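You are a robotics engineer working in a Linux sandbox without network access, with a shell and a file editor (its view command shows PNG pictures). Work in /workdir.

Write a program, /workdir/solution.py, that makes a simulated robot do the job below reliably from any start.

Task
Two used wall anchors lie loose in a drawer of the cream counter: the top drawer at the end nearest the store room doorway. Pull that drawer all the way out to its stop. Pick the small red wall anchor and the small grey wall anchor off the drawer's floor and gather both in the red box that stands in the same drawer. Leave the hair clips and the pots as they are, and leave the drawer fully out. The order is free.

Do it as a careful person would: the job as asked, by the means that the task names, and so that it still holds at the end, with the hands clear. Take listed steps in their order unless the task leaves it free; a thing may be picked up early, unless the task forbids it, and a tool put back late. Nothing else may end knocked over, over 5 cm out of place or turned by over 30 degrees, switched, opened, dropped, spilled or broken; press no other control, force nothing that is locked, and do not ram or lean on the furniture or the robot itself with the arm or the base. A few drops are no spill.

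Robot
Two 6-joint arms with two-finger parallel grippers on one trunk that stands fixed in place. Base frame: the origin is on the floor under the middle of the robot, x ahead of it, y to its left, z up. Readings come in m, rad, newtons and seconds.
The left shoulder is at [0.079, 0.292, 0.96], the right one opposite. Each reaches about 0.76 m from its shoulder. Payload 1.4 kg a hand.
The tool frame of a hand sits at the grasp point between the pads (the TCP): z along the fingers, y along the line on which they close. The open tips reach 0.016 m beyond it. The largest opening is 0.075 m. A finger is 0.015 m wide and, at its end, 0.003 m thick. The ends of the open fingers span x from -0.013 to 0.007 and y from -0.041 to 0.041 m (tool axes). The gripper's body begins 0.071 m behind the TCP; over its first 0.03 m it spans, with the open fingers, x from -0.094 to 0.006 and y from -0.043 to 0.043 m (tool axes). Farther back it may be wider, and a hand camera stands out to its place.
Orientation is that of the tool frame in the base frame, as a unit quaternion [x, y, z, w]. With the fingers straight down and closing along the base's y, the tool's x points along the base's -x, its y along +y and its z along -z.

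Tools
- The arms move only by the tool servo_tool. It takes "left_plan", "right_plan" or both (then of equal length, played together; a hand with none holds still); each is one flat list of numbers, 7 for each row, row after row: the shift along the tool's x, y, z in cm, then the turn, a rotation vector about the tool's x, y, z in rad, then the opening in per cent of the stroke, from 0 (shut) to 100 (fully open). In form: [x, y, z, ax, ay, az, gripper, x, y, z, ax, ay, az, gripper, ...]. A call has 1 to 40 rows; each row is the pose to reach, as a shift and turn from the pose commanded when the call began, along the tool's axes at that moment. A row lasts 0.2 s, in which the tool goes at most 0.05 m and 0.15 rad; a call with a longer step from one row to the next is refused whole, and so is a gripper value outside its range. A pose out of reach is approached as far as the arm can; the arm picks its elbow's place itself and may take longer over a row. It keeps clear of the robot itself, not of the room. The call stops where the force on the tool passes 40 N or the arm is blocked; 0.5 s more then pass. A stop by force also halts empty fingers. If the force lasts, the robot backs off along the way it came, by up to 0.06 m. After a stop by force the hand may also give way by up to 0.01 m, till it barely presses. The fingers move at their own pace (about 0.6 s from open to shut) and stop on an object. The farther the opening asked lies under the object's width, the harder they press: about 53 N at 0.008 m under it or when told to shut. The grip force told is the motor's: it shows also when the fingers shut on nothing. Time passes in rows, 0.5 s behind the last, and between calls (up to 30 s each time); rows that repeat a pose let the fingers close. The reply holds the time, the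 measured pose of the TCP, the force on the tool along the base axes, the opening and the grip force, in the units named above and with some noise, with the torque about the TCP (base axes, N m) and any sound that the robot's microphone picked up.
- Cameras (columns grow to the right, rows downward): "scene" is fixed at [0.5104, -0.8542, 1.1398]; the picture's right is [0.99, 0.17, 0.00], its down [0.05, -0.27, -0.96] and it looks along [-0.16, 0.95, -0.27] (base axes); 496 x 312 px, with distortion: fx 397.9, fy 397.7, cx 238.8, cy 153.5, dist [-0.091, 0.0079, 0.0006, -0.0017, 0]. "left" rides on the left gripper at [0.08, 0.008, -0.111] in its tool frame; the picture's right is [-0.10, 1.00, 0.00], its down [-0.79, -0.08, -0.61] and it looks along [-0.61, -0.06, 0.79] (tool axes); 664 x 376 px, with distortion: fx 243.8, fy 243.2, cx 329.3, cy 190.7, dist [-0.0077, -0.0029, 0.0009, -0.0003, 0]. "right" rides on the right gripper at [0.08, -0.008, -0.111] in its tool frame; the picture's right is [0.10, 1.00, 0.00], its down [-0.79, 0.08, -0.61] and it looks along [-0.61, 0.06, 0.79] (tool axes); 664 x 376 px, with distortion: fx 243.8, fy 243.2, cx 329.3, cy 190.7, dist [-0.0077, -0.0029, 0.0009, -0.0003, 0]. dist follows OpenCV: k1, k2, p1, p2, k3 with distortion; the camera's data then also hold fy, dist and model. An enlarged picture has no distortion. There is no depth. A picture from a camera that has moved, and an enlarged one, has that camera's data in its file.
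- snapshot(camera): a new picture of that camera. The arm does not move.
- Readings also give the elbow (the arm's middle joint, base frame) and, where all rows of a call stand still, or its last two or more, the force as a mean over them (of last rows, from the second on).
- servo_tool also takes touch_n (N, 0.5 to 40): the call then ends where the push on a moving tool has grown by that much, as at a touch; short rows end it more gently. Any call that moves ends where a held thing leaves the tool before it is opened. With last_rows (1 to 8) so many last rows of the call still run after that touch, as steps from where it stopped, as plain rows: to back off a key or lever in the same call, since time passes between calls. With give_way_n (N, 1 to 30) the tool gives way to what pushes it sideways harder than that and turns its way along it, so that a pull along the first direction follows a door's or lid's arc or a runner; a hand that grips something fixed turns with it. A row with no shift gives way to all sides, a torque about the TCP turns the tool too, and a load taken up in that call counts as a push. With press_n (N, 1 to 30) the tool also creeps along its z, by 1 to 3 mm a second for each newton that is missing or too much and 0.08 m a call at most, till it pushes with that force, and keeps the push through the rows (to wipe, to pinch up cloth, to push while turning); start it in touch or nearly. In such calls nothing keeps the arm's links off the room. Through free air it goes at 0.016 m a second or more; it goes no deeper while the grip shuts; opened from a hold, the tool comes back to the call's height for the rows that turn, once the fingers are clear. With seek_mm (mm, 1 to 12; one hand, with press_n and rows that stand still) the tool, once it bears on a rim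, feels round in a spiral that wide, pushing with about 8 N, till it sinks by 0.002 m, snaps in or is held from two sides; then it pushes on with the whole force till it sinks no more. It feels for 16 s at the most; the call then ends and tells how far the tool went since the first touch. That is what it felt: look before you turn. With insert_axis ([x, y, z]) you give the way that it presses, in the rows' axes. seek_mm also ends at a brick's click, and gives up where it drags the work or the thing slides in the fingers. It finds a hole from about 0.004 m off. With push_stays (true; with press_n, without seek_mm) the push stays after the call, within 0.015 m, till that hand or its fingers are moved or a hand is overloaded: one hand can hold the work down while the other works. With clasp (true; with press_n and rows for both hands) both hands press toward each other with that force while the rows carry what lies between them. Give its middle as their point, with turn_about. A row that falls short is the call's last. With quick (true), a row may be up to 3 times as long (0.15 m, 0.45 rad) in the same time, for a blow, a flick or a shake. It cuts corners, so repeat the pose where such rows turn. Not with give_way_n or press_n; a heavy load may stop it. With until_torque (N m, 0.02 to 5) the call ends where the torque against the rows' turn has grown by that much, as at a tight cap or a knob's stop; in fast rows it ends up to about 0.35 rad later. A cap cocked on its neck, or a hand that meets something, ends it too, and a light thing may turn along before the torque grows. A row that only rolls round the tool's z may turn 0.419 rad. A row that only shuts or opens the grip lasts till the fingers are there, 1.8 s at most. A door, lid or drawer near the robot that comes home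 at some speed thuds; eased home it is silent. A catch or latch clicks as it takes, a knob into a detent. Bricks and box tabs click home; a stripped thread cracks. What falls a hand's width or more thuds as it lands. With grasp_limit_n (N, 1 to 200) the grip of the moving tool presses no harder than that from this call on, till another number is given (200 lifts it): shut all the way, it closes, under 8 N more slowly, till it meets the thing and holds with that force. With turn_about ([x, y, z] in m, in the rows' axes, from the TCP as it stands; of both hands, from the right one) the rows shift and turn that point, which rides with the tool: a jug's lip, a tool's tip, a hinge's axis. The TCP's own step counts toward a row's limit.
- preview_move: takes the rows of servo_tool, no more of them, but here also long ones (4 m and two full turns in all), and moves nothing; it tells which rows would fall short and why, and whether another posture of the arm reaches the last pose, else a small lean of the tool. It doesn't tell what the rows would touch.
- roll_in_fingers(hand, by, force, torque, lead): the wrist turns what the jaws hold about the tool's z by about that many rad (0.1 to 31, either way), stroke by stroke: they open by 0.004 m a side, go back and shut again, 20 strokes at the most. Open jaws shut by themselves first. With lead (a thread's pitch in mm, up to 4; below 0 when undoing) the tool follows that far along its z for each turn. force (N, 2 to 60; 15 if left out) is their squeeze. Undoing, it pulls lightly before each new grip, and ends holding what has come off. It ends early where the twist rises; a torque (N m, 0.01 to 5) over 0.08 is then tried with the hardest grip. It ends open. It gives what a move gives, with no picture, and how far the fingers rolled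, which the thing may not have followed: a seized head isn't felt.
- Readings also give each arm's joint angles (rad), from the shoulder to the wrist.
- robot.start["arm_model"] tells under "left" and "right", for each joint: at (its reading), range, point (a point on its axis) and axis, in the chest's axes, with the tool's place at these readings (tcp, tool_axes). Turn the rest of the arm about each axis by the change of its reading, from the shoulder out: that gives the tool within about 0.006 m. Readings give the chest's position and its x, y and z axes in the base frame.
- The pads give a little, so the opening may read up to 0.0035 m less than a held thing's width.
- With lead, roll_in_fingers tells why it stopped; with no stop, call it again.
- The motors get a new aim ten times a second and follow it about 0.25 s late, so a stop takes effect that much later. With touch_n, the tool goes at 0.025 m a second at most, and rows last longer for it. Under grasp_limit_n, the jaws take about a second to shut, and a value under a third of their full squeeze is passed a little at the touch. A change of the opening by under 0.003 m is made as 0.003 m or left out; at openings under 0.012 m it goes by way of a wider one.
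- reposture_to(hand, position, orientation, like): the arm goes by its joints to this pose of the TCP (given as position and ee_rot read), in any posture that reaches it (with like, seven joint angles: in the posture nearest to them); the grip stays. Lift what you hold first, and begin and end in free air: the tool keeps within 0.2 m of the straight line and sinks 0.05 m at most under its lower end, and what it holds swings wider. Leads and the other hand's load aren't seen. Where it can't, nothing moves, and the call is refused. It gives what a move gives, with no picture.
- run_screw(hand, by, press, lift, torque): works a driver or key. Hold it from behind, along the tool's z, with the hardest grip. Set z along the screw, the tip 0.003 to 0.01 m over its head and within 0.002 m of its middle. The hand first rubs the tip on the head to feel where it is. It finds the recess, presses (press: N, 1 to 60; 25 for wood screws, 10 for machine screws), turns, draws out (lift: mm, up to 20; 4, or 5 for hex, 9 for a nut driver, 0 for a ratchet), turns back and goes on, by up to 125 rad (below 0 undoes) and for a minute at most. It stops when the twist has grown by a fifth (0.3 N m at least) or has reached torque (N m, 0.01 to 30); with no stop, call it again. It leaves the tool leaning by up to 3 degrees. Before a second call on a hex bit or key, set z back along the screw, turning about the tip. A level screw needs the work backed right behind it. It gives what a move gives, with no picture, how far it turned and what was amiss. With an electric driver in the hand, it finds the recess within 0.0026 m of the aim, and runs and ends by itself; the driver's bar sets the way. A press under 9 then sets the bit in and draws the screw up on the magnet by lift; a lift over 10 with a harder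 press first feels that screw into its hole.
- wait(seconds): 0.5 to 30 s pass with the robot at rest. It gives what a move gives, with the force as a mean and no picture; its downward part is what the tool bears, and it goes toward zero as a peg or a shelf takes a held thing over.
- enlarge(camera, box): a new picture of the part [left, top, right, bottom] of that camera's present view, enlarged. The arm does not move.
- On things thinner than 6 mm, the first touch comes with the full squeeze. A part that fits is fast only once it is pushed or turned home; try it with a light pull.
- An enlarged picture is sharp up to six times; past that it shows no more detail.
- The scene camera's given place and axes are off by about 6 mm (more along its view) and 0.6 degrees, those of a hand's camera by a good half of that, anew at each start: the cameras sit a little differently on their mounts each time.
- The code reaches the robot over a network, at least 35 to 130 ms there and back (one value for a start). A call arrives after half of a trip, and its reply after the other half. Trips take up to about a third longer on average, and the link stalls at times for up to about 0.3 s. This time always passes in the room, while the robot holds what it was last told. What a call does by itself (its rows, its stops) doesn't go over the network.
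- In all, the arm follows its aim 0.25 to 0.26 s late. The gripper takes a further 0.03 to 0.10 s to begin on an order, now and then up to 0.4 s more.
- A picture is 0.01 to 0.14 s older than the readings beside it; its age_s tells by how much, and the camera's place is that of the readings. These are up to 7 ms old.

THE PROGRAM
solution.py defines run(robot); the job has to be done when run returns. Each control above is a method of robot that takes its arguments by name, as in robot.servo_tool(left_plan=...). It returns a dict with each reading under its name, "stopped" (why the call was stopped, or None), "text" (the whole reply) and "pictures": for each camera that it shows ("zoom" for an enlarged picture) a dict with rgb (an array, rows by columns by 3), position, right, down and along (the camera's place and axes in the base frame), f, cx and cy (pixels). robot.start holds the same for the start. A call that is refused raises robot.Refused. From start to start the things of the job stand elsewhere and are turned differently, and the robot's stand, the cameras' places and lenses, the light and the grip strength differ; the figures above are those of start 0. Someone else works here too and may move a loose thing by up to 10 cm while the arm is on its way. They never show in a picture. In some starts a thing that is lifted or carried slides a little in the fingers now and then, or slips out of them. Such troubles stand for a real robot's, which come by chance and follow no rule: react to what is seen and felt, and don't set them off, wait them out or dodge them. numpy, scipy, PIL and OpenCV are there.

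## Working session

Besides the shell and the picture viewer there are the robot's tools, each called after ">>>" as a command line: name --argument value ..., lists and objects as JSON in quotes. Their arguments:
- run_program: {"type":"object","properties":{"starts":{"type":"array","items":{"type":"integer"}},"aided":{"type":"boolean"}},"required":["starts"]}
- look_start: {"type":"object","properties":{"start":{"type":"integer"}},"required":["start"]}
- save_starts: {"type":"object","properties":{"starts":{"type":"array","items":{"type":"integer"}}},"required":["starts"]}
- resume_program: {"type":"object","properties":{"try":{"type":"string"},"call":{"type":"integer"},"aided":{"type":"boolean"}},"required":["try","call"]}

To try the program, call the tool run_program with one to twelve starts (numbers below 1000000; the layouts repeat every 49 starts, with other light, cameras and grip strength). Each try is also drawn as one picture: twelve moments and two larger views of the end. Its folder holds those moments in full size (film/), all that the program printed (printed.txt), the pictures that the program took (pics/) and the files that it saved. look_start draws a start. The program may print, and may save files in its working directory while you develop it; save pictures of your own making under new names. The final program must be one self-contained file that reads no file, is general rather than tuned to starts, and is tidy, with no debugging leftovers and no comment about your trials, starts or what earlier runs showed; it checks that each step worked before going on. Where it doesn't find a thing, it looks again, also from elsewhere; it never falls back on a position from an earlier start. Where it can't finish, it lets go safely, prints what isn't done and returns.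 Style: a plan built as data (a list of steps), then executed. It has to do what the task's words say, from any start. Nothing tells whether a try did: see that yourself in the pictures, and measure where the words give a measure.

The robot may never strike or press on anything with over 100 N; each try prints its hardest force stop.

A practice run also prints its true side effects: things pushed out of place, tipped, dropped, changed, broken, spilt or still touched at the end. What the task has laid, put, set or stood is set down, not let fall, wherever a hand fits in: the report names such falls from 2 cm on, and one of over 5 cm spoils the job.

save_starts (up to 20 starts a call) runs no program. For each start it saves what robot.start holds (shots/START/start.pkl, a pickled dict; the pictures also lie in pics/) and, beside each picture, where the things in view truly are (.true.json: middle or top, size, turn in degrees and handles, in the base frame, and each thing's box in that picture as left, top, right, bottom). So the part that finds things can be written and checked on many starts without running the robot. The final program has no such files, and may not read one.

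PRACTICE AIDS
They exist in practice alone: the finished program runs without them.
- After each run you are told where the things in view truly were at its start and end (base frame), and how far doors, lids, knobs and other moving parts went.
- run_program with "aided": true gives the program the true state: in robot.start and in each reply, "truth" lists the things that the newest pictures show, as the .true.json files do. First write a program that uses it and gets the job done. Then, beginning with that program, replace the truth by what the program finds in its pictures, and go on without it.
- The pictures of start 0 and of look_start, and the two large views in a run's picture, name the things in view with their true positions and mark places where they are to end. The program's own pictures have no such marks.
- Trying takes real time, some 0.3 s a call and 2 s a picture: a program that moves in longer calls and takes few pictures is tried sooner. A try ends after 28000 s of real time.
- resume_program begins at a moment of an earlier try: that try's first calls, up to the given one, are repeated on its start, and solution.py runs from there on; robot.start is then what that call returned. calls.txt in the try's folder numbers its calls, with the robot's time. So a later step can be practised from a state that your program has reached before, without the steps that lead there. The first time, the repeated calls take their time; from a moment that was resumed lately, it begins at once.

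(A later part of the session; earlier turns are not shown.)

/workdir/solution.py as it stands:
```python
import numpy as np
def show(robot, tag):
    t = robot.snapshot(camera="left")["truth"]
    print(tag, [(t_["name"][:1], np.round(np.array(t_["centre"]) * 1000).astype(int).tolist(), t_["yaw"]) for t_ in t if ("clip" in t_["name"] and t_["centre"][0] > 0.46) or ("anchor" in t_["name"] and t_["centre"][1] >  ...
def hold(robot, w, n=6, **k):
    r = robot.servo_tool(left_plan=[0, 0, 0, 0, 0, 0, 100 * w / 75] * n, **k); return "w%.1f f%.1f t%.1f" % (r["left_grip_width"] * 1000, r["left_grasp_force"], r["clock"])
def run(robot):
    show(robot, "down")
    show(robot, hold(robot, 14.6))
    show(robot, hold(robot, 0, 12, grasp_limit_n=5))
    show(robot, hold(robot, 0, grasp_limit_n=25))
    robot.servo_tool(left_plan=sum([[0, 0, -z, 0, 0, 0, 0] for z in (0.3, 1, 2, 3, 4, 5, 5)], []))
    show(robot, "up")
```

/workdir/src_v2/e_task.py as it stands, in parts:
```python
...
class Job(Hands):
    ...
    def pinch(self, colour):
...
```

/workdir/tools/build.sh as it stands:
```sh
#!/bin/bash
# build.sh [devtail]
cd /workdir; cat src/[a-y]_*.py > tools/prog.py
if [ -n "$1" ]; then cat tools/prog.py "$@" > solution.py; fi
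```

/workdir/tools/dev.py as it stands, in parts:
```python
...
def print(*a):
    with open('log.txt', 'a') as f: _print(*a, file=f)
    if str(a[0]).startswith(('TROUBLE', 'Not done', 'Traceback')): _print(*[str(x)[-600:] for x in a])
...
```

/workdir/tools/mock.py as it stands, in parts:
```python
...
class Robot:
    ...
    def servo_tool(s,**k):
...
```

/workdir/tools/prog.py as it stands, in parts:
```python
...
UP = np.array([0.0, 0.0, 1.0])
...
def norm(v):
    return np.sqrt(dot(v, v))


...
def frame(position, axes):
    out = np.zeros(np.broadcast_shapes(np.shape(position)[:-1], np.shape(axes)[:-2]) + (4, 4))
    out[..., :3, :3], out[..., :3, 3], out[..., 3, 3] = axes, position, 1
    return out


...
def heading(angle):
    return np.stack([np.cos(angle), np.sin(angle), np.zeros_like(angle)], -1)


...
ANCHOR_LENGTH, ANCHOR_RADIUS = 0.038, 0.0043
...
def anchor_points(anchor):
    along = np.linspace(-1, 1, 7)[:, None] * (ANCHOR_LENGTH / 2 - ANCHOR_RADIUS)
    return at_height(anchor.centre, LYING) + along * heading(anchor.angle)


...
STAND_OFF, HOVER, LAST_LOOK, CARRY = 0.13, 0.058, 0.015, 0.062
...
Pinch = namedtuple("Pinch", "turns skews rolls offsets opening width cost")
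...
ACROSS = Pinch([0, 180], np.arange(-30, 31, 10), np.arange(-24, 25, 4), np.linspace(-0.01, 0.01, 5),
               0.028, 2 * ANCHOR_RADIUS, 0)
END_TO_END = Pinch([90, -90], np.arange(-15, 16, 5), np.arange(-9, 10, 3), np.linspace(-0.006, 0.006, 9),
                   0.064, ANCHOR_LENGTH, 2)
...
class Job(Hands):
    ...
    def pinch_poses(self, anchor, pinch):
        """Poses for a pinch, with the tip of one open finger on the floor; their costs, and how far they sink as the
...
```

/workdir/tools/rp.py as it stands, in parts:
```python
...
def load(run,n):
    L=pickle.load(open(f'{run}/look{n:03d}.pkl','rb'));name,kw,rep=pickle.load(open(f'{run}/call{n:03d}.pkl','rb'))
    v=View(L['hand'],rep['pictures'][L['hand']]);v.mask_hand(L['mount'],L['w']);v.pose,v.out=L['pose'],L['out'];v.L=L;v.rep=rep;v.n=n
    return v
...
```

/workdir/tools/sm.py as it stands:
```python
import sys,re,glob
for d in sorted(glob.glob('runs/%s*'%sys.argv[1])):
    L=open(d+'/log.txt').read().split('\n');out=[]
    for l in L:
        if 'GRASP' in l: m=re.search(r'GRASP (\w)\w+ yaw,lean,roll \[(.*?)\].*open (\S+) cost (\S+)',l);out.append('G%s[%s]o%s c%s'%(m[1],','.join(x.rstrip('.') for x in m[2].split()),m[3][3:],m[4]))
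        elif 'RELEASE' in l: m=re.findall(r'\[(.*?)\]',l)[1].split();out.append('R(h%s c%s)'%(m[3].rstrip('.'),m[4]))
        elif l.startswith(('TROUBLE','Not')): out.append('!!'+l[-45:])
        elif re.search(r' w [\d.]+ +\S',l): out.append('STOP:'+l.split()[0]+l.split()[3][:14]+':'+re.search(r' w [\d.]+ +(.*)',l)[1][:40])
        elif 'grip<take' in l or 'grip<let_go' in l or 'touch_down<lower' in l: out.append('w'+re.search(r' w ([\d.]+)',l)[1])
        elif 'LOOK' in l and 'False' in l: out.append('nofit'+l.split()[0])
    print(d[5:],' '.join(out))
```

```bash
cd /workdir && cat > tools/x2.py <<'EOF'
import numpy as np
def show(robot, tag):
    r = robot.snapshot(camera="left"); t = r["truth"]
    print(tag, [(t_["name"][:1], np.round(np.array(t_["centre"]) * 1000, 1).tolist(), t_["yaw"]) for t_ in t if ("clip" in t_["name"] and t_["centre"][0] > 0.46) or ("anchor" in t_["name"] and t_["centre"][1] > -0.1)])
def hold(robot, w, n=6, **k):
    r = robot.servo_tool(left_plan=[0, 0, 0, 0, 0, 0, 100 * w / 75] * n, **k); return "w%.1f f%.1f t%.1f" % (r["left_grip_width"] * 1000, r["left_grasp_force"], r["clock"]) + str(np.round(np.array(r["left_position"]) * 1000, 1))
def run(robot):
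    print(np.round(np.array(robot.start["left_position"]) * 1000, 1))
    g = 100 * 28 / 75
    rows = [(0, 0, -z) for z in (0.5, 1, 1.5, 2, 2)] + [(0, -0.2, -2), (0, -0.4, -2), (0, -0.4, -2)] + [(0, -0.4, -z) for z in (1.5, 1, 0.5, 0.2, 0, 0)]
    r = robot.servo_tool(left_plan=sum([[*x, 0, 0, 0, g] for x in rows], []))
    print(np.round(np.array(r["left_position"]) * 1000, 1))
    show(robot, "down")
    show(robot, hold(robot, 14.6))
    show(robot, hold(robot, 0, grasp_limit_n=25))
    robot.servo_tool(left_plan=sum([[0, 0, -z, 0, 0, 0, 0] for z in (0.3, 1, 2, 3, 4, 5, 5)], []))
    show(robot, "up")
EOF
cp tools/x2.py solution.py
```

```text
(no output)
```

>>> resume_program --try "025_start3016" --call 39 --aided true

```text
start 3016: the program ran to its end; ended at 129 s after 8 calls; force stops 0; side effects: plug is still touched; picture: runs/028_start3016/film.png
truly, at the start (base frame, m): grooming counter far right top drawer middle [0.809, 0.0, 0.729], slid to 0.0 (shut 0.0, open 0.39); hair brush middle [0.71, 0.212, 0.895], turned -88.0 degrees
truly, at the end (base frame, m): grooming counter far right top drawer middle [0.419, 0.0, 0.729], slid to 0.39 (shut 0.0, open 0.39); wall anchor middle [0.471, -0.019, 0.727], turned 157.0 degrees; spent battery box middle [0.342, -0.089, 0.719], turned 120.0 degrees; wall anchor middle [0.501, -0.191, 0.7], turned 122.0 degrees; hair clip middle [0.475, 0.014, 0.699], turned -90.0 degrees; hair clip middle [0.443, 0.011, 0.699], turned -85.0 degrees; hair clip middle [0.416, 0.013, 0.699], turned -91.0 degrees; hair clip middle [0.385, 0.012, 0.699], turned -92.0 degrees; hair clip middle [0.475, 0.088, 0.699], turned -88.0 degrees; hair clip middle [0.444, 0.09, 0.699], turned -92.0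 degrees; hair clip middle [0.415, 0.088, 0.699], turned -91.0 degrees; hair clip middle [0.355, 0.012, 0.699], turned -92.0 degrees; hair wax pot middle [0.61, -0.01, 0.716], turned 180.0 degrees; hair clip middle [0.385, 0.089, 0.699], turned -90.0 degrees; hair clip middle [0.325, 0.012, 0.699], turned -95.0 degrees; hair wax pot middle [0.61, -0.11, 0.716], turned 180.0 degrees
truly, parts that move: grooming counter far right top drawer slides from 0 (shut) to 390 (open) mm: 0 at the start, 0 to 390 on the way, 390 at the end
[489.4 -34.4 716.1]
[486.3 -36.6 715.9]
down [('w', [489.0, -27.0, 700.0], 158.0), ('h', [475.0, 13.0, 699.0], -90.0), ('h', [475.0, 88.0, 699.0], -88.0)]
w15.0 f0.2 t124.5[488.7 -38.3 716. ] [('w', [489.0, -27.0, 700.0], 157.0), ('h', [475.0, 13.0, 699.0], -90.0), ('h', [475.0, 88.0, 699.0], -88.0)]
w7.7 f40.2 t126.7[489.8 -39.1 716.1] [('w', [490.0, -31.0, 701.0], 157.0), ('h', [475.0, 13.0, 699.0], -90.0), ('h', [475.0, 88.0, 699.0], -88.0)]
up [('w', [471.0, -19.0, 727.0], 157.0), ('h', [475.0, 14.0, 699.0], -90.0), ('h', [475.0, 88.0, 699.0], -88.0)]
```

```bash
cd /workdir && ls runs/028_start3016 runs/025_start3016 | head -40; ls runs | wc -l; ls tools; python - <<'EOF'
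import pickle
n,k,r=pickle.load(open('runs/025_start3016/call030.pkl','rb'))
for t in r['truth']: print(t)
EOF
```

```text
runs/025_start3016:
call000.pkl
call001.pkl
call002.pkl
call003.pkl
call004.pkl
call005.pkl
call006.pkl
call007.pkl
call008.pkl
call009.pkl
call010.pkl
call011.pkl
call012.pkl
call013.pkl
call014.pkl
call015.pkl
call016.pkl
call017.pkl
call018.pkl
call019.pkl
call020.pkl
call021.pkl
call022.pkl
call023.pkl
call024.pkl
call025.pkl
call026.pkl
call027.pkl
call028.pkl
call029.pkl
call030.pkl
call031.pkl
call032.pkl
call033.pkl
call034.pkl
call035.pkl
call036.pkl
call037.pkl
call038.pkl
136
build.sh
bundle.py
cache.py
dev.py
dev2.py
ed.py
endpic.py
f.sh
final.sh
fit0.py
g.sh
geo.py
lg.sh
lib0.py
mock.py
mont.py
mv.py
mv2.py
prog.py
replay.py
rp.py
sm.py
t1.py
t10.py
t11.py
t12.py
t13.py
t14.py
t15.py
t16.py
t17.py
t18.py
t19.py
t2.py
t20.py
t21.py
t22.py
t23.py
t24.py
t25.py
t26.py
t27.py
t28.py
t3.py
t30.py
t31.py
t32.py
t33.py
t4.py
t40.py
t41.py
t42.py
t43.py
t44.py
t45.py
t46.py
t5.py
t6.py
t7.py
t8.py
t9.py
x1.py
x2.py
{'name': 'grooming counter far right top drawer', 'centre': [0.419, 0.0, 0.729], 'handles': [[0.205, 0.0, 0.771]], 'moves': 'slides', 'axis': [-1.0, 0.0, 0.0], 'now': 0.39, 'shut_open': [0.0, 0.39]}
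{'name': 'wall anchor', 'centre': [0.489, -0.027, 0.7], 'size': [0.038, 0.008, 0.009], 'yaw': 158.0, 'tilt': 30, 'foot_top_z': [0.695, 0.706]}
{'name': 'wall anchor', 'centre': [0.501, -0.191, 0.7], 'size': [0.038, 0.008, 0.009], 'yaw': 122.0, 'tilt': 30, 'foot_top_z': [0.695, 0.706]}
{'name': 'hair clip', 'centre': [0.444, 0.09, 0.699], 'size': [0.057, 0.012, 0.005], 'yaw': -92.0, 'tilt': 0, 'foot_top_z': [0.696, 0.701]}
{'name': 'hair clip', 'centre': [0.475, 0.088, 0.699], 'size': [0.057, 0.012, 0.005], 'yaw': -88.0, 'tilt': 0, 'foot_top_z': [0.696, 0.701]}
{'name': 'hair clip', 'centre': [0.443, 0.011, 0.699], 'size': [0.057, 0.012, 0.005], 'yaw': -85.0, 'tilt': 0, 'foot_top_z': [0.696, 0.701]}
{'name': 'hair clip', 'centre': [0.475, 0.013, 0.699], 'size': [0.057, 0.012, 0.005], 'yaw': -90.0, 'tilt': 0, 'foot_top_z': [0.696, 0.701]}
{'name': 'hair wax pot', 'centre': [0.61, -0.01, 0.716], 'size': [0.072, 0.072, 0.04], 'yaw': 180.0, 'tilt': 0, 'foot_top_z': [0.696, 0.736]}
{'name': 'hair brush', 'centre': [0.71, 0.212, 0.895], 'size': [0.195, 0.062, 0.03], 'yaw': -88.0, 'tilt': 0, 'foot_top_z': [0.88, 0.91]}
{'name': 'hair wax pot', 'centre': [0.61, -0.11, 0.716], 'size': [0.072, 0.072, 0.04], 'yaw': 180.0, 'tilt': 0, 'foot_top_z': [0.696, 0.736]}
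{'name': 'electric toothbrush', 'centre': [0.79, -0.1, 0.988], 'size': [0.03, 0.03, 0.215], 'yaw': -90.0, 'tilt': 0, 'foot_top_z': [0.88, 1.095]}
```

```bash
cd /workdir && cat > tools/t47.py <<'EOF'
import pickle, glob, re, numpy as np, collections
res = {}
def pts(t, n=15):
    L, W = t['size'][:2]; a = np.radians(t['yaw']); u = np.array([np.cos(a), np.sin(a)]); v = np.array([-u[1], u[0]])
    s = np.linspace(-.5, .5, 60)[:, None]
    return np.array(t['centre'][:2]) + np.r_[s * L * u + W / 2 * v, s * L * u - W / 2 * v, s * W * v + L / 2 * u, s * W * v - L / 2 * u]
for d in sorted(glob.glob('runs/0*')):
    st = int(d.split('start')[1]); lay = st % 49
    if lay in res: continue
    fs = sorted(glob.glob(d + '/call*.pkl'))
    if not fs: continue
    if 'truth' not in pickle.load(open(fs[0], 'rb'))[2]: continue
    anchors, clips = [], []
    for f in fs:
        r = pickle.load(open(f, 'rb'))[2]
        T = r.get('truth', [])
        D = [t for t in T if 'far right top drawer' in t['name']]
        if not D or D[0]['now'] < 0.385: continue
        for t in T:
            L = anchors if 'anchor' in t['name'] else clips if 'clip' in t['name'] else None
            if L is not None and t['centre'][2] < 0.702 and not any(np.hypot(*(np.array(t['centre'][:2]) - o['centre'][:2])) < 0.01 for o in L): L.append(t)
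    if anchors and clips:
        res[lay] = (d, [round(1000 * min(np.linalg.norm(pts(a)[:, None] - pts(c), axis=-1).min() for c in clips), 1) for a in anchors[:2]], len(clips))
for k in sorted(res): print(k, res[k])
print('missing', [k for k in range(49) if k not in res])
EOF
OMP_NUM_THREADS=1 timeout 550 python tools/t47.py
```

```text
0 ('runs/018_start1029', [np.float64(42.9), np.float64(94.4)], 14)
1 ('runs/018_start1030', [np.float64(251.0), np.float64(96.6)], 14)
2 ('runs/008_start2', [np.float64(78.7), np.float64(150.7)], 14)
3 ('runs/009_start3', [np.float64(144.9), np.float64(55.1)], 14)
5 ('runs/009_start5', [np.float64(155.2), np.float64(190.3)], 12)
6 ('runs/009_start6', [np.float64(77.2), np.float64(179.0)], 14)
7 ('runs/009_start7', [np.float64(10.7), np.float64(156.4)], 14)
8 ('runs/012_start8', [np.float64(11.5), np.float64(122.4)], 14)
9 ('runs/012_start9', [np.float64(120.5), np.float64(28.4)], 14)
10 ('runs/012_start10', [np.float64(1.5), np.float64(172.0)], 16)
11 ('runs/012_start11', [np.float64(76.6), np.float64(137.6)], 14)
12 ('runs/012_start12', [np.float64(153.5), np.float64(50.1)], 14)
13 ('runs/014_start13', [np.float64(251.8), np.float64(94.3)], 13)
14 ('runs/014_start14', [np.float64(50.6), np.float64(165.7)], 14)
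15 ('runs/008_start15', [np.float64(72.4), np.float64(142.6)], 14)
16 ('runs/014_start16', [np.float64(236.4), np.float64(73.8)], 14)
17 ('runs/014_start17', [np.float64(15.1), np.float64(137.1)], 14)
18 ('runs/014_start18', [np.float64(56.0), np.float64(197.9)], 14)
19 ('runs/014_start19', [np.float64(45.0), np.float64(165.3)], 13)
21 ('runs/014_start21', [np.float64(120.0), np.float64(27.4)], 14)
22 ('runs/016_start1002', [np.float64(94.4), np.float64(96.9)], 14)
23 ('runs/016_start1003', [np.float64(60.3), np.float64(125.9)], 12)
24 ('runs/018_start1053', [np.float64(191.7), np.float64(55.8)], 14)
25 ('runs/016_start1005', [np.float64(18.4), np.float64(101.8)], 14)
26 ('runs/016_start1006', [np.float64(21.5), np.float64(91.5)], 14)
27 ('runs/016_start1007', [np.float64(0.7), np.float64(158.2)], 16)
28 ('runs/016_start1008', [np.float64(25.7), np.float64(99.4)], 14)
29 ('runs/016_start1009', [np.float64(8.3), np.float64(186.9)], 14)
30 ('runs/016_start1010', [np.float64(68.3), np.float64(199.7)], 14)
31 ('runs/016_start1011', [np.float64(181.0), np.float64(44.8)], 14)
32 ('runs/016_start1012', [np.float64(43.1), np.float64(198.1)], 12)
33 ('runs/016_start1013', [np.float64(87.4), np.float64(124.7)], 14)
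34 ('runs/016_start1014', [np.float64(92.0), np.float64(99.6)], 14)
35 ('runs/025_start3024', [np.float64(118.9), np.float64(65.0)], 14)
37 ('runs/023_start86', [np.float64(38.0), np.float64(144.2)], 14)
38 ('runs/022_start38', [np.float64(65.7), np.float64(252.2)], 14)
39 ('runs/025_start3028', [np.float64(120.7), np.float64(34.2)], 14)
42 ('runs/025_start3031', [np.float64(1.3), np.float64(128.0)], 14)
44 ('runs/023_start93', [np.float64(97.9), np.float64(174.7)], 14)
46 ('runs/025_start3035', [np.float64(11.5), np.float64(109.0)], 14)
47 ('runs/018_start1027', [np.float64(45.0), np.float64(170.5)], 14)
48 ('runs/018_start1028', [np.float64(19.6), np.float64(172.2)], 14)
missing [4, 20, 36, 40, 41, 43, 45]
```

```bash
cd /workdir && python - <<'EOF'
import sys;sys.path.insert(0,'tools'); from ed import sub
sub('e', '''"turns skews rolls offsets opening width cost")''', '''"turns skews rolls offsets opening width aside cost")''')
sub('e', '''               0.028, 2 * ANCHOR_RADIUS, 0)''', '''               0.028, 2 * ANCHOR_RADIUS, 0.004, 0)''')
sub('e', '''                   0.064, ANCHOR_LENGTH, 2)
PINCHES = [ACROSS, ACROSS._replace(opening=0.02, cost=0.5), END_TO_END, END_TO_END._replace(opening=0.053, cost=2.8)]
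SHUT = Pinch(ACROSS.turns, ACROSS.skews, np.arange(-36, 37, 6), [-0.008, 0, 0.008], 0, 0, 1)''',
'''                   0.064, ANCHOR_LENGTH, 0, 2)
PINCHES = [ACROSS, ACROSS._replace(opening=0.02, aside=0, cost=0.5),
           END_TO_END, END_TO_END._replace(opening=0.053, cost=2.8)]
SHUT = Pinch(ACROSS.turns, ACROSS.skews, np.arange(-36, 37, 6), [-0.008, 0, 0.008], 0, 0, 0, 1)''')
sub('e', '''class Job(Hands):''', '''def open_side(anchor, things):
    """The way across the anchor that leads off a thing close by, if there is one. Jaws that are set that way push
    the anchor away from the thing as they shut, and do not flick it."""
    across = heading(anchor.angle + np.pi / 2)
    left, right = (min(things(anchor_points(anchor) + by * across).min(), 0.015) for by in (0.004, -0.004))
    return across * np.clip((left - right) / 0.003, -1, 1)


class Job(Hands):''')
sub('e', '''            yield pinch, *self.pinch_poses(anchor, pinch), None, np.outer([0, 0.025, HOVER], UP)''',
'''            target = anchor._replace(centre=anchor.centre + pinch.aside * open_side(anchor, things)[:2])
            yield pinch, *self.pinch_poses(target, pinch), None, np.outer([0, 0.025, HOVER], UP)''')
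sub('e', '''        aside = off[:, None] * heading(anchor.angle + np.radians(turn))
''', '''        along = off[:, None] * heading(anchor.angle + np.radians(turn))
''')
sub('e', '''frame(middle + aside - depth''', '''frame(middle + along - depth''')
EOF
cat >> tools/dev.py <<'EOF'
_os = open_side
def open_side(anchor, things):
    r = _os(anchor, things)
    if norm(r) > 0 and not np.array_equal(r, getattr(open_side, 'last', None)): print('  ASIDE', anchor.centre * 1000, r * 4)
    open_side.last = r
    return r
EOF
tools/build.sh tools/dev.py; python -c "import ast;ast.parse(open('solution.py').read())"; cat tools/mock.py | head -60
```

```text
"""kinematic mock with true perception: tests the logic and the planners"""
import sys;sys.path.insert(0,'tools')
import prog
from prog import *
import pickle,time,traceback
np.set_printoptions(precision=1,suppress=True,linewidth=220)
ST=pickle.load(open('shots/0/start.pkl','rb'))
class Robot:
    class Refused(Exception): pass
    def __init__(s,seed,wild=False,slip=0):
        r=s.r=np.random.default_rng(seed);s.slip=slip
        s.stand=np.array([r.choice([.545,.595,.645]),r.choice([0,.05,.1]),0]);s.C=inv(pose((*s.stand[:2],0),(0,0,s.stand[2])))
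        s.cmd={h:frame(ST[h+'_position'],Rotation.from_quat(ST[h+'_ee_rot']).as_matrix()) for h in SIDE};s.read=dict(s.cmd)
        s.w={h:STROKE for h in SIDE};s.out=0;s.held={};s.n=0;s.worst=1
        s.pots=[np.array([.405,-.01]),np.array([.405,-.11])]
        s.box=np.array([r.uniform(.126,.165),r.uniform(-.145,-.11),r.uniform(0,np.pi)])
        y0=r.uniform(-.01,.05);s.clips=grid(np.arange(.09,.275,.03),[y0,y0+.076])
        s.clutter=((np.abs(MAP[:,:,None]-s.clips)<[.007,.029]).all(-1)).any(-1)
        s.anch={}
        for c in COLOURS:
            while True:
                a=Anchor(r.uniform([.08,-.21],[.37,.21]) if wild else r.uniform([.23,-.2],[.36,0]),r.uniform(0,np.pi),2);P=anchor_points(a)
                C=Contents();C.box,C.pots,C.clutter=s.box,s.pots,s.clutter
                if C.distance()(P).min()>0.006 and np.abs(P[:,1]).max()<INNER_SIDE-0.005 and P[:,0].min()>INNER_FRONT+.005 and norm(a.centre-s.box[:2])>.05 and all(norm(P[:,None]-anchor_points(o)).min()>0.012 for o in s.anch.values()): break
            s.anch[c]=a
    def reply(s,stop=None):
        o={'stopped':stop}
        for h in SIDE: o.update({h+'_position':s.read[h][:3,3],h+'_ee_rot':Rotation.from_matrix(s.read[h][:3,:3]).as_quat(),h+'_grip_width':s.w[h]})
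        return o
    def wait(s,**k): return s.reply()
    def servo_tool(s,**k):
        s.n+=1;h='left' if 'left_plan' in k else 'right';rows=np.reshape(k[h+'_plan'],(-1,7));base=s.cmd[h];prev=np.zeros(6)
        assert len(rows)<=40 and 0<=rows[:,6].min() and rows[:,6].max()<=100
        for row in rows:
            st=row[:6]/[100,100,100,1,1,1];d=between(nudge(prev),nudge(st));prev=st
            assert norm(d[:3])<=0.05 and norm(d[3:])<=0.15,d
            s.cmd[h]=base@nudge(st);T=s.C@s.cmd[h];op=row[6]/100*STROKE
            assert joint_room(arm_joints(h,s.cmd[h]))>-0.07 or T[0,3]<-0.3,('out of reach',T[:3,3])
            p=T[:3,3]+[s.out,0,0]
            if op>0: 
                if s.held.get(h) in COLOURS: s.drop(h,T)
                s.held.pop(h,None);s.w[h]=op
            elif h not in s.held:
                if s.w[h]>0.012:
                    if norm(p-[0,0,HANDLE_Z])<0.01: s.held[h]='handle';s.w[h]=.0098
                    for c,a in s.anch.items():
                        if norm(carried(T,np.array([[0,0,.012]]))[0]+[s.out,0,0]-at_height(a.centre,LYING))<0.02:
                            s.held[h]=c;s.loc=carried(inv(T),anchor_points(a)-[s.out,0,0]);s.w[h]=.0074 if s.w[h]<.04 else .037
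                    if s.held.get(h) in COLOURS: del s.anch[s.held[h]]
                if h not in s.held: s.w[h]=0
            if s.held.get(h)=='handle': s.out=-T[0,3]
            elif T[2,3]<0.83 and T[2,3]>0.81 and -0.1<p[0]<PANEL_BACK+FINGER_FRONT and s.w[h]==0:
                s.out=min(TRAVEL,PANEL_BACK+FINGER_FRONT-T[0,3]);T[0,3]=PANEL_BACK+FINGER_FRONT-s.out
            s.read[h]=inv(s.C)@T
            if s.held.get(h) in COLOURS and s.r.random()<s.slip:
                s.drop(h,T);s.held.pop(h);s.w[h]=0;print('  slip');return s.reply('held thing left')
        return s.reply()
    def drop(s,h,T):
        P=carried(T,s.loc)+[s.out,0,0];d=P[-1]-P[0];s.anch[s.held[h]]=Anchor(P.mean(0)[:2],np.arctan2(d[1],d[0]),2)
    def inbox(s,a): return (np.abs(carried(inv(box_frame(s.box)),at_height(a.centre,0)[None])[0,:2])<BOX_HALF).all()
```

>>> run_program --starts '[3016,3065,3114,3048,3097,3080,3067,3084]' --aided true

```text
start 3016: the program ran to its end; ended at 234 s after 78 calls; force stops 0; side effects: none; picture: runs/029_start3016/film.png
truly, at the start (base frame, m): grooming counter far right top drawer middle [0.809, 0.0, 0.729], slid to 0.0 (shut 0.0, open 0.39); hair brush middle [0.71, 0.212, 0.895], turned -88.0 degrees
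truly, at the end (base frame, m): grooming counter far right top drawer middle [0.419, 0.0, 0.729], slid to 0.39 (shut 0.0, open 0.39); wall anchor middle [0.335, -0.081, 0.703], turned 101.0 degrees; spent battery box middle [0.342, -0.089, 0.719], turned 120.0 degrees; wall anchor middle [0.356, -0.097, 0.703], turned 108.0 degrees
truly, parts that move: grooming counter far right top drawer slides from 0 (shut) to 390 (open) mm: 0 at the start, 0 to 390 on the way, 390 at the end; grooming counter far right second drawer slides from 0 (shut) to 390 (open) mm: 0 at the start, 0 to 0 on the way, 0 at the end; pink toothbrush button slides from 0 (shut) to 3 (open) mm: -0 at the start, -0 to -0 on the way, -0 at the end; blue toothbrush button slides from 0 (shut) to 3 (open) mm: -0 at the start, -0 to -0 on the way, -0 at the end

start 3065: the program ran to its end; ended at 236 s after 78 calls; force stops 0; side effects: none; picture: runs/029_start3065/film.png
truly, at the start (base frame, m): grooming counter far right top drawer middle [0.809, 0.0, 0.729], slid to 0.0 (shut 0.0, open 0.39); hair brush middle [0.71, 0.212, 0.895], turned -88.0 degrees
truly, at the end (base frame, m): grooming counter far right top drawer middle [0.419, 0.0, 0.729], slid to 0.3899 (shut 0.0, open 0.39); wall anchor middle [0.337, -0.079, 0.703], turned 106.0 degrees; spent battery box middle [0.342, -0.089, 0.719], turned 120.0 degrees; wall anchor middle [0.352, -0.121, 0.703], turned 53.0 degrees
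truly, parts that move: grooming counter far right top drawer slides from 0 (shut) to 390 (open) mm: 0 at the start, 0 to 390 on the way, 389.9 at the end; grooming counter far right second drawer slides from 0 (shut) to 390 (open) mm: 0 at the start, 0 to 0 on the way, 0 at the end; pink toothbrush button slides from 0 (shut) to 3 (open) mm: -0 at the start, -0 to -0 on the way, -0 at the end; blue toothbrush button slides from 0 (shut) to 3 (open) mm: -0 at the start, -0 to -0 on the way, -0 at the end

start 3114: the program ran to its end; ended at 234 s after 76 calls; force stops 0; side effects: none; picture: runs/029_start3114/film.png
truly, at the start (base frame, m): grooming counter far right top drawer middle [0.809, 0.0, 0.729], slid to 0.0 (shut 0.0, open 0.39); hair brush middle [0.71, 0.212, 0.895], turned -88.0 degrees; electric toothbrush middle [0.79, -0.1, 0.988], turned -90.0 degrees
truly, at the end (base frame, m): grooming counter far right top drawer middle [0.42, 0.0, 0.729], slid to 0.3892 (shut 0.0, open 0.39); wall anchor middle [0.335, -0.081, 0.703], turned 104.0 degrees; spent battery box middle [0.343, -0.089, 0.719], turned 120.0 degrees; wall anchor middle [0.347, -0.116, 0.703], turned 62.0 degrees
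truly, parts that move: grooming counter far right top drawer slides from 0 (shut) to 390 (open) mm: 0 at the start, 0 to 390 on the way, 389.2 at the end; grooming counter far right second drawer slides from 0 (shut) to 390 (open) mm: 0 at the start, 0 to 0 on the way, 0 at the end; pink toothbrush button slides from 0 (shut) to 3 (open) mm: -0 at the start, -0 to -0 on the way, -0 at the end; blue toothbrush button slides from 0 (shut) to 3 (open) mm: -0 at the start, -0 to -0 on the way, -0 at the end

start 3048: the program ran to its end; ended at 257 s after 79 calls; force stops 0; side effects: none; picture: runs/029_start3048/film.png
truly, at the start (base frame, m): grooming counter far right top drawer middle [0.809, 0.05, 0.729], slid to 0.0 (shut 0.0, open 0.39)
truly, at the end (base frame, m): grooming counter far right top drawer middle [0.419, 0.05, 0.729], slid to 0.3899 (shut 0.0, open 0.39); spent battery box middle [0.331, -0.096, 0.719], turned -134.0 degrees; wall anchor middle [0.3, -0.116, 0.703], turned -67.0 degrees; hair clip middle [0.295, 0.185, 0.699], turned -90.0 degrees; hair clip middle [0.326, 0.187, 0.699], turned -91.0 degrees; hair clip middle [0.355, 0.187, 0.699], turned -91.0 degrees
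truly, parts that move: grooming counter far right top drawer slides from 0 (shut) to 390 (open) mm: 0 at the start, 0 to 390 on the way, 389.9 at the end; grooming counter far right second drawer slides from 0 (shut) to 390 (open) mm: 0 at the start, 0 to 0 on the way, 0 at the end; pink toothbrush button slides from 0 (shut) to 3 (open) mm: -0 at the start, -0 to -0 on the way, -0 at the end

start 3097: the program ran to its end; ended at 254 s after 80 calls; force stops 0; side effects: none; picture: runs/029_start3097/film.png
truly, at the start (base frame, m): grooming counter far right top drawer middle [0.809, 0.05, 0.729], slid to 0.0 (shut 0.0, open 0.39); hair brush middle [0.71, 0.262, 0.895], turned -88.0 degrees
truly, at the end (base frame, m): grooming counter far right top drawer middle [0.419, 0.05, 0.729], slid to 0.3898 (shut 0.0, open 0.39); wall anchor middle [0.341, -0.086, 0.703], turned -101.0 degrees; spent battery box middle [0.331, -0.096, 0.719], turned -134.0 degrees; wall anchor middle [0.305, -0.119, 0.703], turned -59.0 degrees; hair clip middle [0.295, 0.185, 0.699], turned -90.0 degrees; hair clip middle [0.326, 0.187, 0.699], turned -91.0 degrees; hair clip middle [0.355, 0.187, 0.699], turned -91.0 degrees; hair clip middle [0.385, 0.186, 0.699], turned -90.0 degrees; hair clip middle [0.415, 0.185, 0.699], turned -91.0 degrees
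truly, parts that move: grooming counter far right top drawer slides from 0 (shut) to 390 (open) mm: 0 at the start, 0 to 390 on the way, 389.8 at the end; grooming counter far right second drawer slides from 0 (shut) to 390 (open) mm: 0 at the start, 0 to 0 on the way, 0 at the end; pink toothbrush button slides from 0 (shut) to 3 (open) mm: -0 at the start, -0 to -0 on the way, -0 at the end

start 3080: the program ran to its end; ended at 226 s after 75 calls; force stops 0; side effects: none; picture: runs/029_start3080/film.png
truly, at the start (base frame, m): grooming counter far right top drawer middle [0.859, 0.1, 0.729], slid to 0.0 (shut 0.0, open 0.39)
truly, at the end (base frame, m): grooming counter far right top drawer middle [0.469, 0.1, 0.729], slid to 0.3899 (shut 0.0, open 0.39); wall anchor middle [0.381, -0.036, 0.703], turned 66.0 degrees; spent battery box middle [0.384, -0.02, 0.719], turned -126.0 degrees; wall anchor middle [0.392, -0.041, 0.703], turned -108.0 degrees; hair clip middle [0.345, 0.219, 0.699], turned -90.0 degrees; hair clip middle [0.345, 0.144, 0.699], turned -87.0 degrees; hair clip middle [0.375, 0.143, 0.699], turned -95.0 degrees
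truly, parts that move: grooming counter far right top drawer slides from 0 (shut) to 390 (open) mm: 0 at the start, 0 to 390 on the way, 389.9 at the end; grooming counter far right second drawer slides from 0 (shut) to 390 (open) mm: 0 at the start, 0 to 0 on the way, 0 at the end; pink toothbrush button slides from 0 (shut) to 3 (open) mm: -0 at the start, -0 to -0 on the way, -0 at the end

start 3067: the program ran to its end; ended at 230 s after 73 calls; force stops 0; side effects: none; picture: runs/029_start3067/film.png
truly, at the start (base frame, m): grooming counter far right top drawer middle [0.759, 0.0, 0.729], slid to 0.0 (shut 0.0, open 0.39); hair brush middle [0.66, 0.212, 0.895], turned -88.0 degrees; electric toothbrush middle [0.74, -0.1, 0.988], turned -90.0 degrees
truly, at the end (base frame, m): grooming counter far right top drawer middle [0.37, 0.0, 0.729], slid to 0.3896 (shut 0.0, open 0.39); wall anchor middle [0.278, -0.089, 0.703], turned 70.0 degrees; spent battery box middle [0.281, -0.076, 0.719], turned 73.0 degrees; wall anchor middle [0.258, -0.082, 0.703], turned -104.0 degrees
truly, parts that move: grooming counter far right top drawer slides from 0 (shut) to 390 (open) mm: 0 at the start, 0 to 390 on the way, 389.6 at the end; grooming counter far right second drawer slides from 0 (shut) to 390 (open) mm: 0 at the start, 0 to 0 on the way, 0 at the end

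start 3084: the program ran to its end; ended at 235 s after 79 calls; force stops 0; side effects: none; picture: runs/029_start3084/film.png
truly, at the start (base frame, m): grooming counter far right top drawer middle [0.809, 0.0, 0.729], slid to 0.0 (shut 0.0, open 0.39)
truly, at the end (base frame, m): grooming counter far right top drawer middle [0.42, 0.0, 0.729], slid to 0.3896 (shut 0.0, open 0.39); wall anchor middle [0.317, -0.09, 0.703], turned 108.0 degrees; spent battery box middle [0.333, -0.097, 0.719], turned 98.0 degrees; wall anchor middle [0.346, -0.11, 0.703], turned 80.0 degrees
truly, parts that move: grooming counter far right top drawer slides from 0 (shut) to 390 (open) mm: 0 at the start, 0 to 390 on the way, 389.6 at the end; grooming counter far right second drawer slides from 0 (shut) to 390 (open) mm: 0 at the start, 0 to 0 on the way, 0 at the end; pink toothbrush button slides from 0 (shut) to 3 (open) mm: -0 at the start, -0 to -0 on the way, -0 at the end
```

```bash
cd /workdir && grep -h -E "ASIDE|TROUBLE|Not done" runs/029_*/log.txt | cut -c1-160; python tools/sm.py 029 | cut -c1-220; cat tools/endpic.py
```

```text
  ASIDE [283.5 -25.9] [-1.6 -3.7  0. ]
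  ASIDE [191.7  20.4] [-1.6 -3.7  0. ]
  ASIDE [283.3 -26.4] [-1.5 -3.7  0. ]
  ASIDE [228.4 -12. ] [ 1.6 -3.7  0. ]
  ASIDE [138.5   1.9] [-1.3 -3.8  0. ]
  ASIDE [191.5  20.1] [-1.6 -3.7  0. ]
  ASIDE [283.1 -26.3] [-1.5 -3.7  0. ]
029_start3016 Gl[180,15,0]o28 c0.43 w15.0 w7.5 R(h2 c0.6) w7.5 w17.4 Gr[0,-15,0]o28 c1.06 Gr[0,-15,0]o2 c0.95 w14.2 w7.7 R(h9 c2.7) w7.7 w17.8
029_start3048 Gl[180,5,0]o28 c0.24 w15.0 w7.6 R(h9 c1.7) w7.6 w17.6 Gr[170,25,0]o28 c0.85 w14.2 w7.6 R(h9 c1.7) w7.6 w17.6
029_start3065 Gl[180,15,0]o28 c0.43 w15.0 w7.7 R(h2 c0.6) w7.7 w17.6 Gr[0,-15,4]o28 c1.14 w14.1 w7.4 R(h9 c2.2) w7.4 w17.6
029_start3067 Gr[180,10,0]o28 c0.22 w15.0 w7.7 R(h2 c0.6) w8.0 w18.0 Gr[0,-20,-4]o28 c1.12 Gr[0,-20,-4]o28 c0.84 w13.8 w7.7 R(h2 c2.5) w8.0 w18.0
029_start3080 Gl[180,-10,0]o28 c0.51 w15.2 w7.8 R(h9 c1.5) w7.8 w17.7 Gr[0,5,0]o28 c0.43 w15.2 w7.6 R(h9 c1.7) w7.6 w17.7
029_start3084 Gl[180,10,0]o28 c0.20 w14.8 w7.6 R(h2 c0.5) w7.6 w17.6 Gr[0,10,-4]o28 c0.94 w14.5 w7.4 R(h9 c1.8) R(h2 c1.3) w7.4 w17.5
029_start3097 Gl[180,5,0]o28 c0.25 w15.0 w7.5 R(h9 c1.5) w7.5 w17.7 Gr[180,25,0]o28 c0.64 w15.0 w7.5 R(h9 c1.5) w7.5 w17.3
029_start3114 Gl[180,15,0]o28 c0.43 w15.1 w7.6 R(h2 c0.7) w7.6 w17.6 Gr[0,-15,0]o28 c1.06 w14.4 w7.6 R(h9 c2.5) w7.6 w17.6
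# endpic.py run... : the last two pictures of each run
import sys,glob,cv2,numpy as np
rows=[]
for r in sys.argv[1:]:
    P=sorted(p for p in glob.glob('runs/%s/pics/*.png'%r) if 'scene' not in p)[-2:]
    ims=[cv2.imread(p) for p in P]
    cv2.putText(ims[0],r,(5,20),0,.6,(0,255,255),2);rows.append(np.hstack(ims))
cv2.imwrite('view/a.png',np.vstack(rows))
```

```bash
cd /workdir && python tools/endpic.py 029_start3048 029_start3065 029_start3080 && cp -r src src_v8
```

```text
(no output)
```

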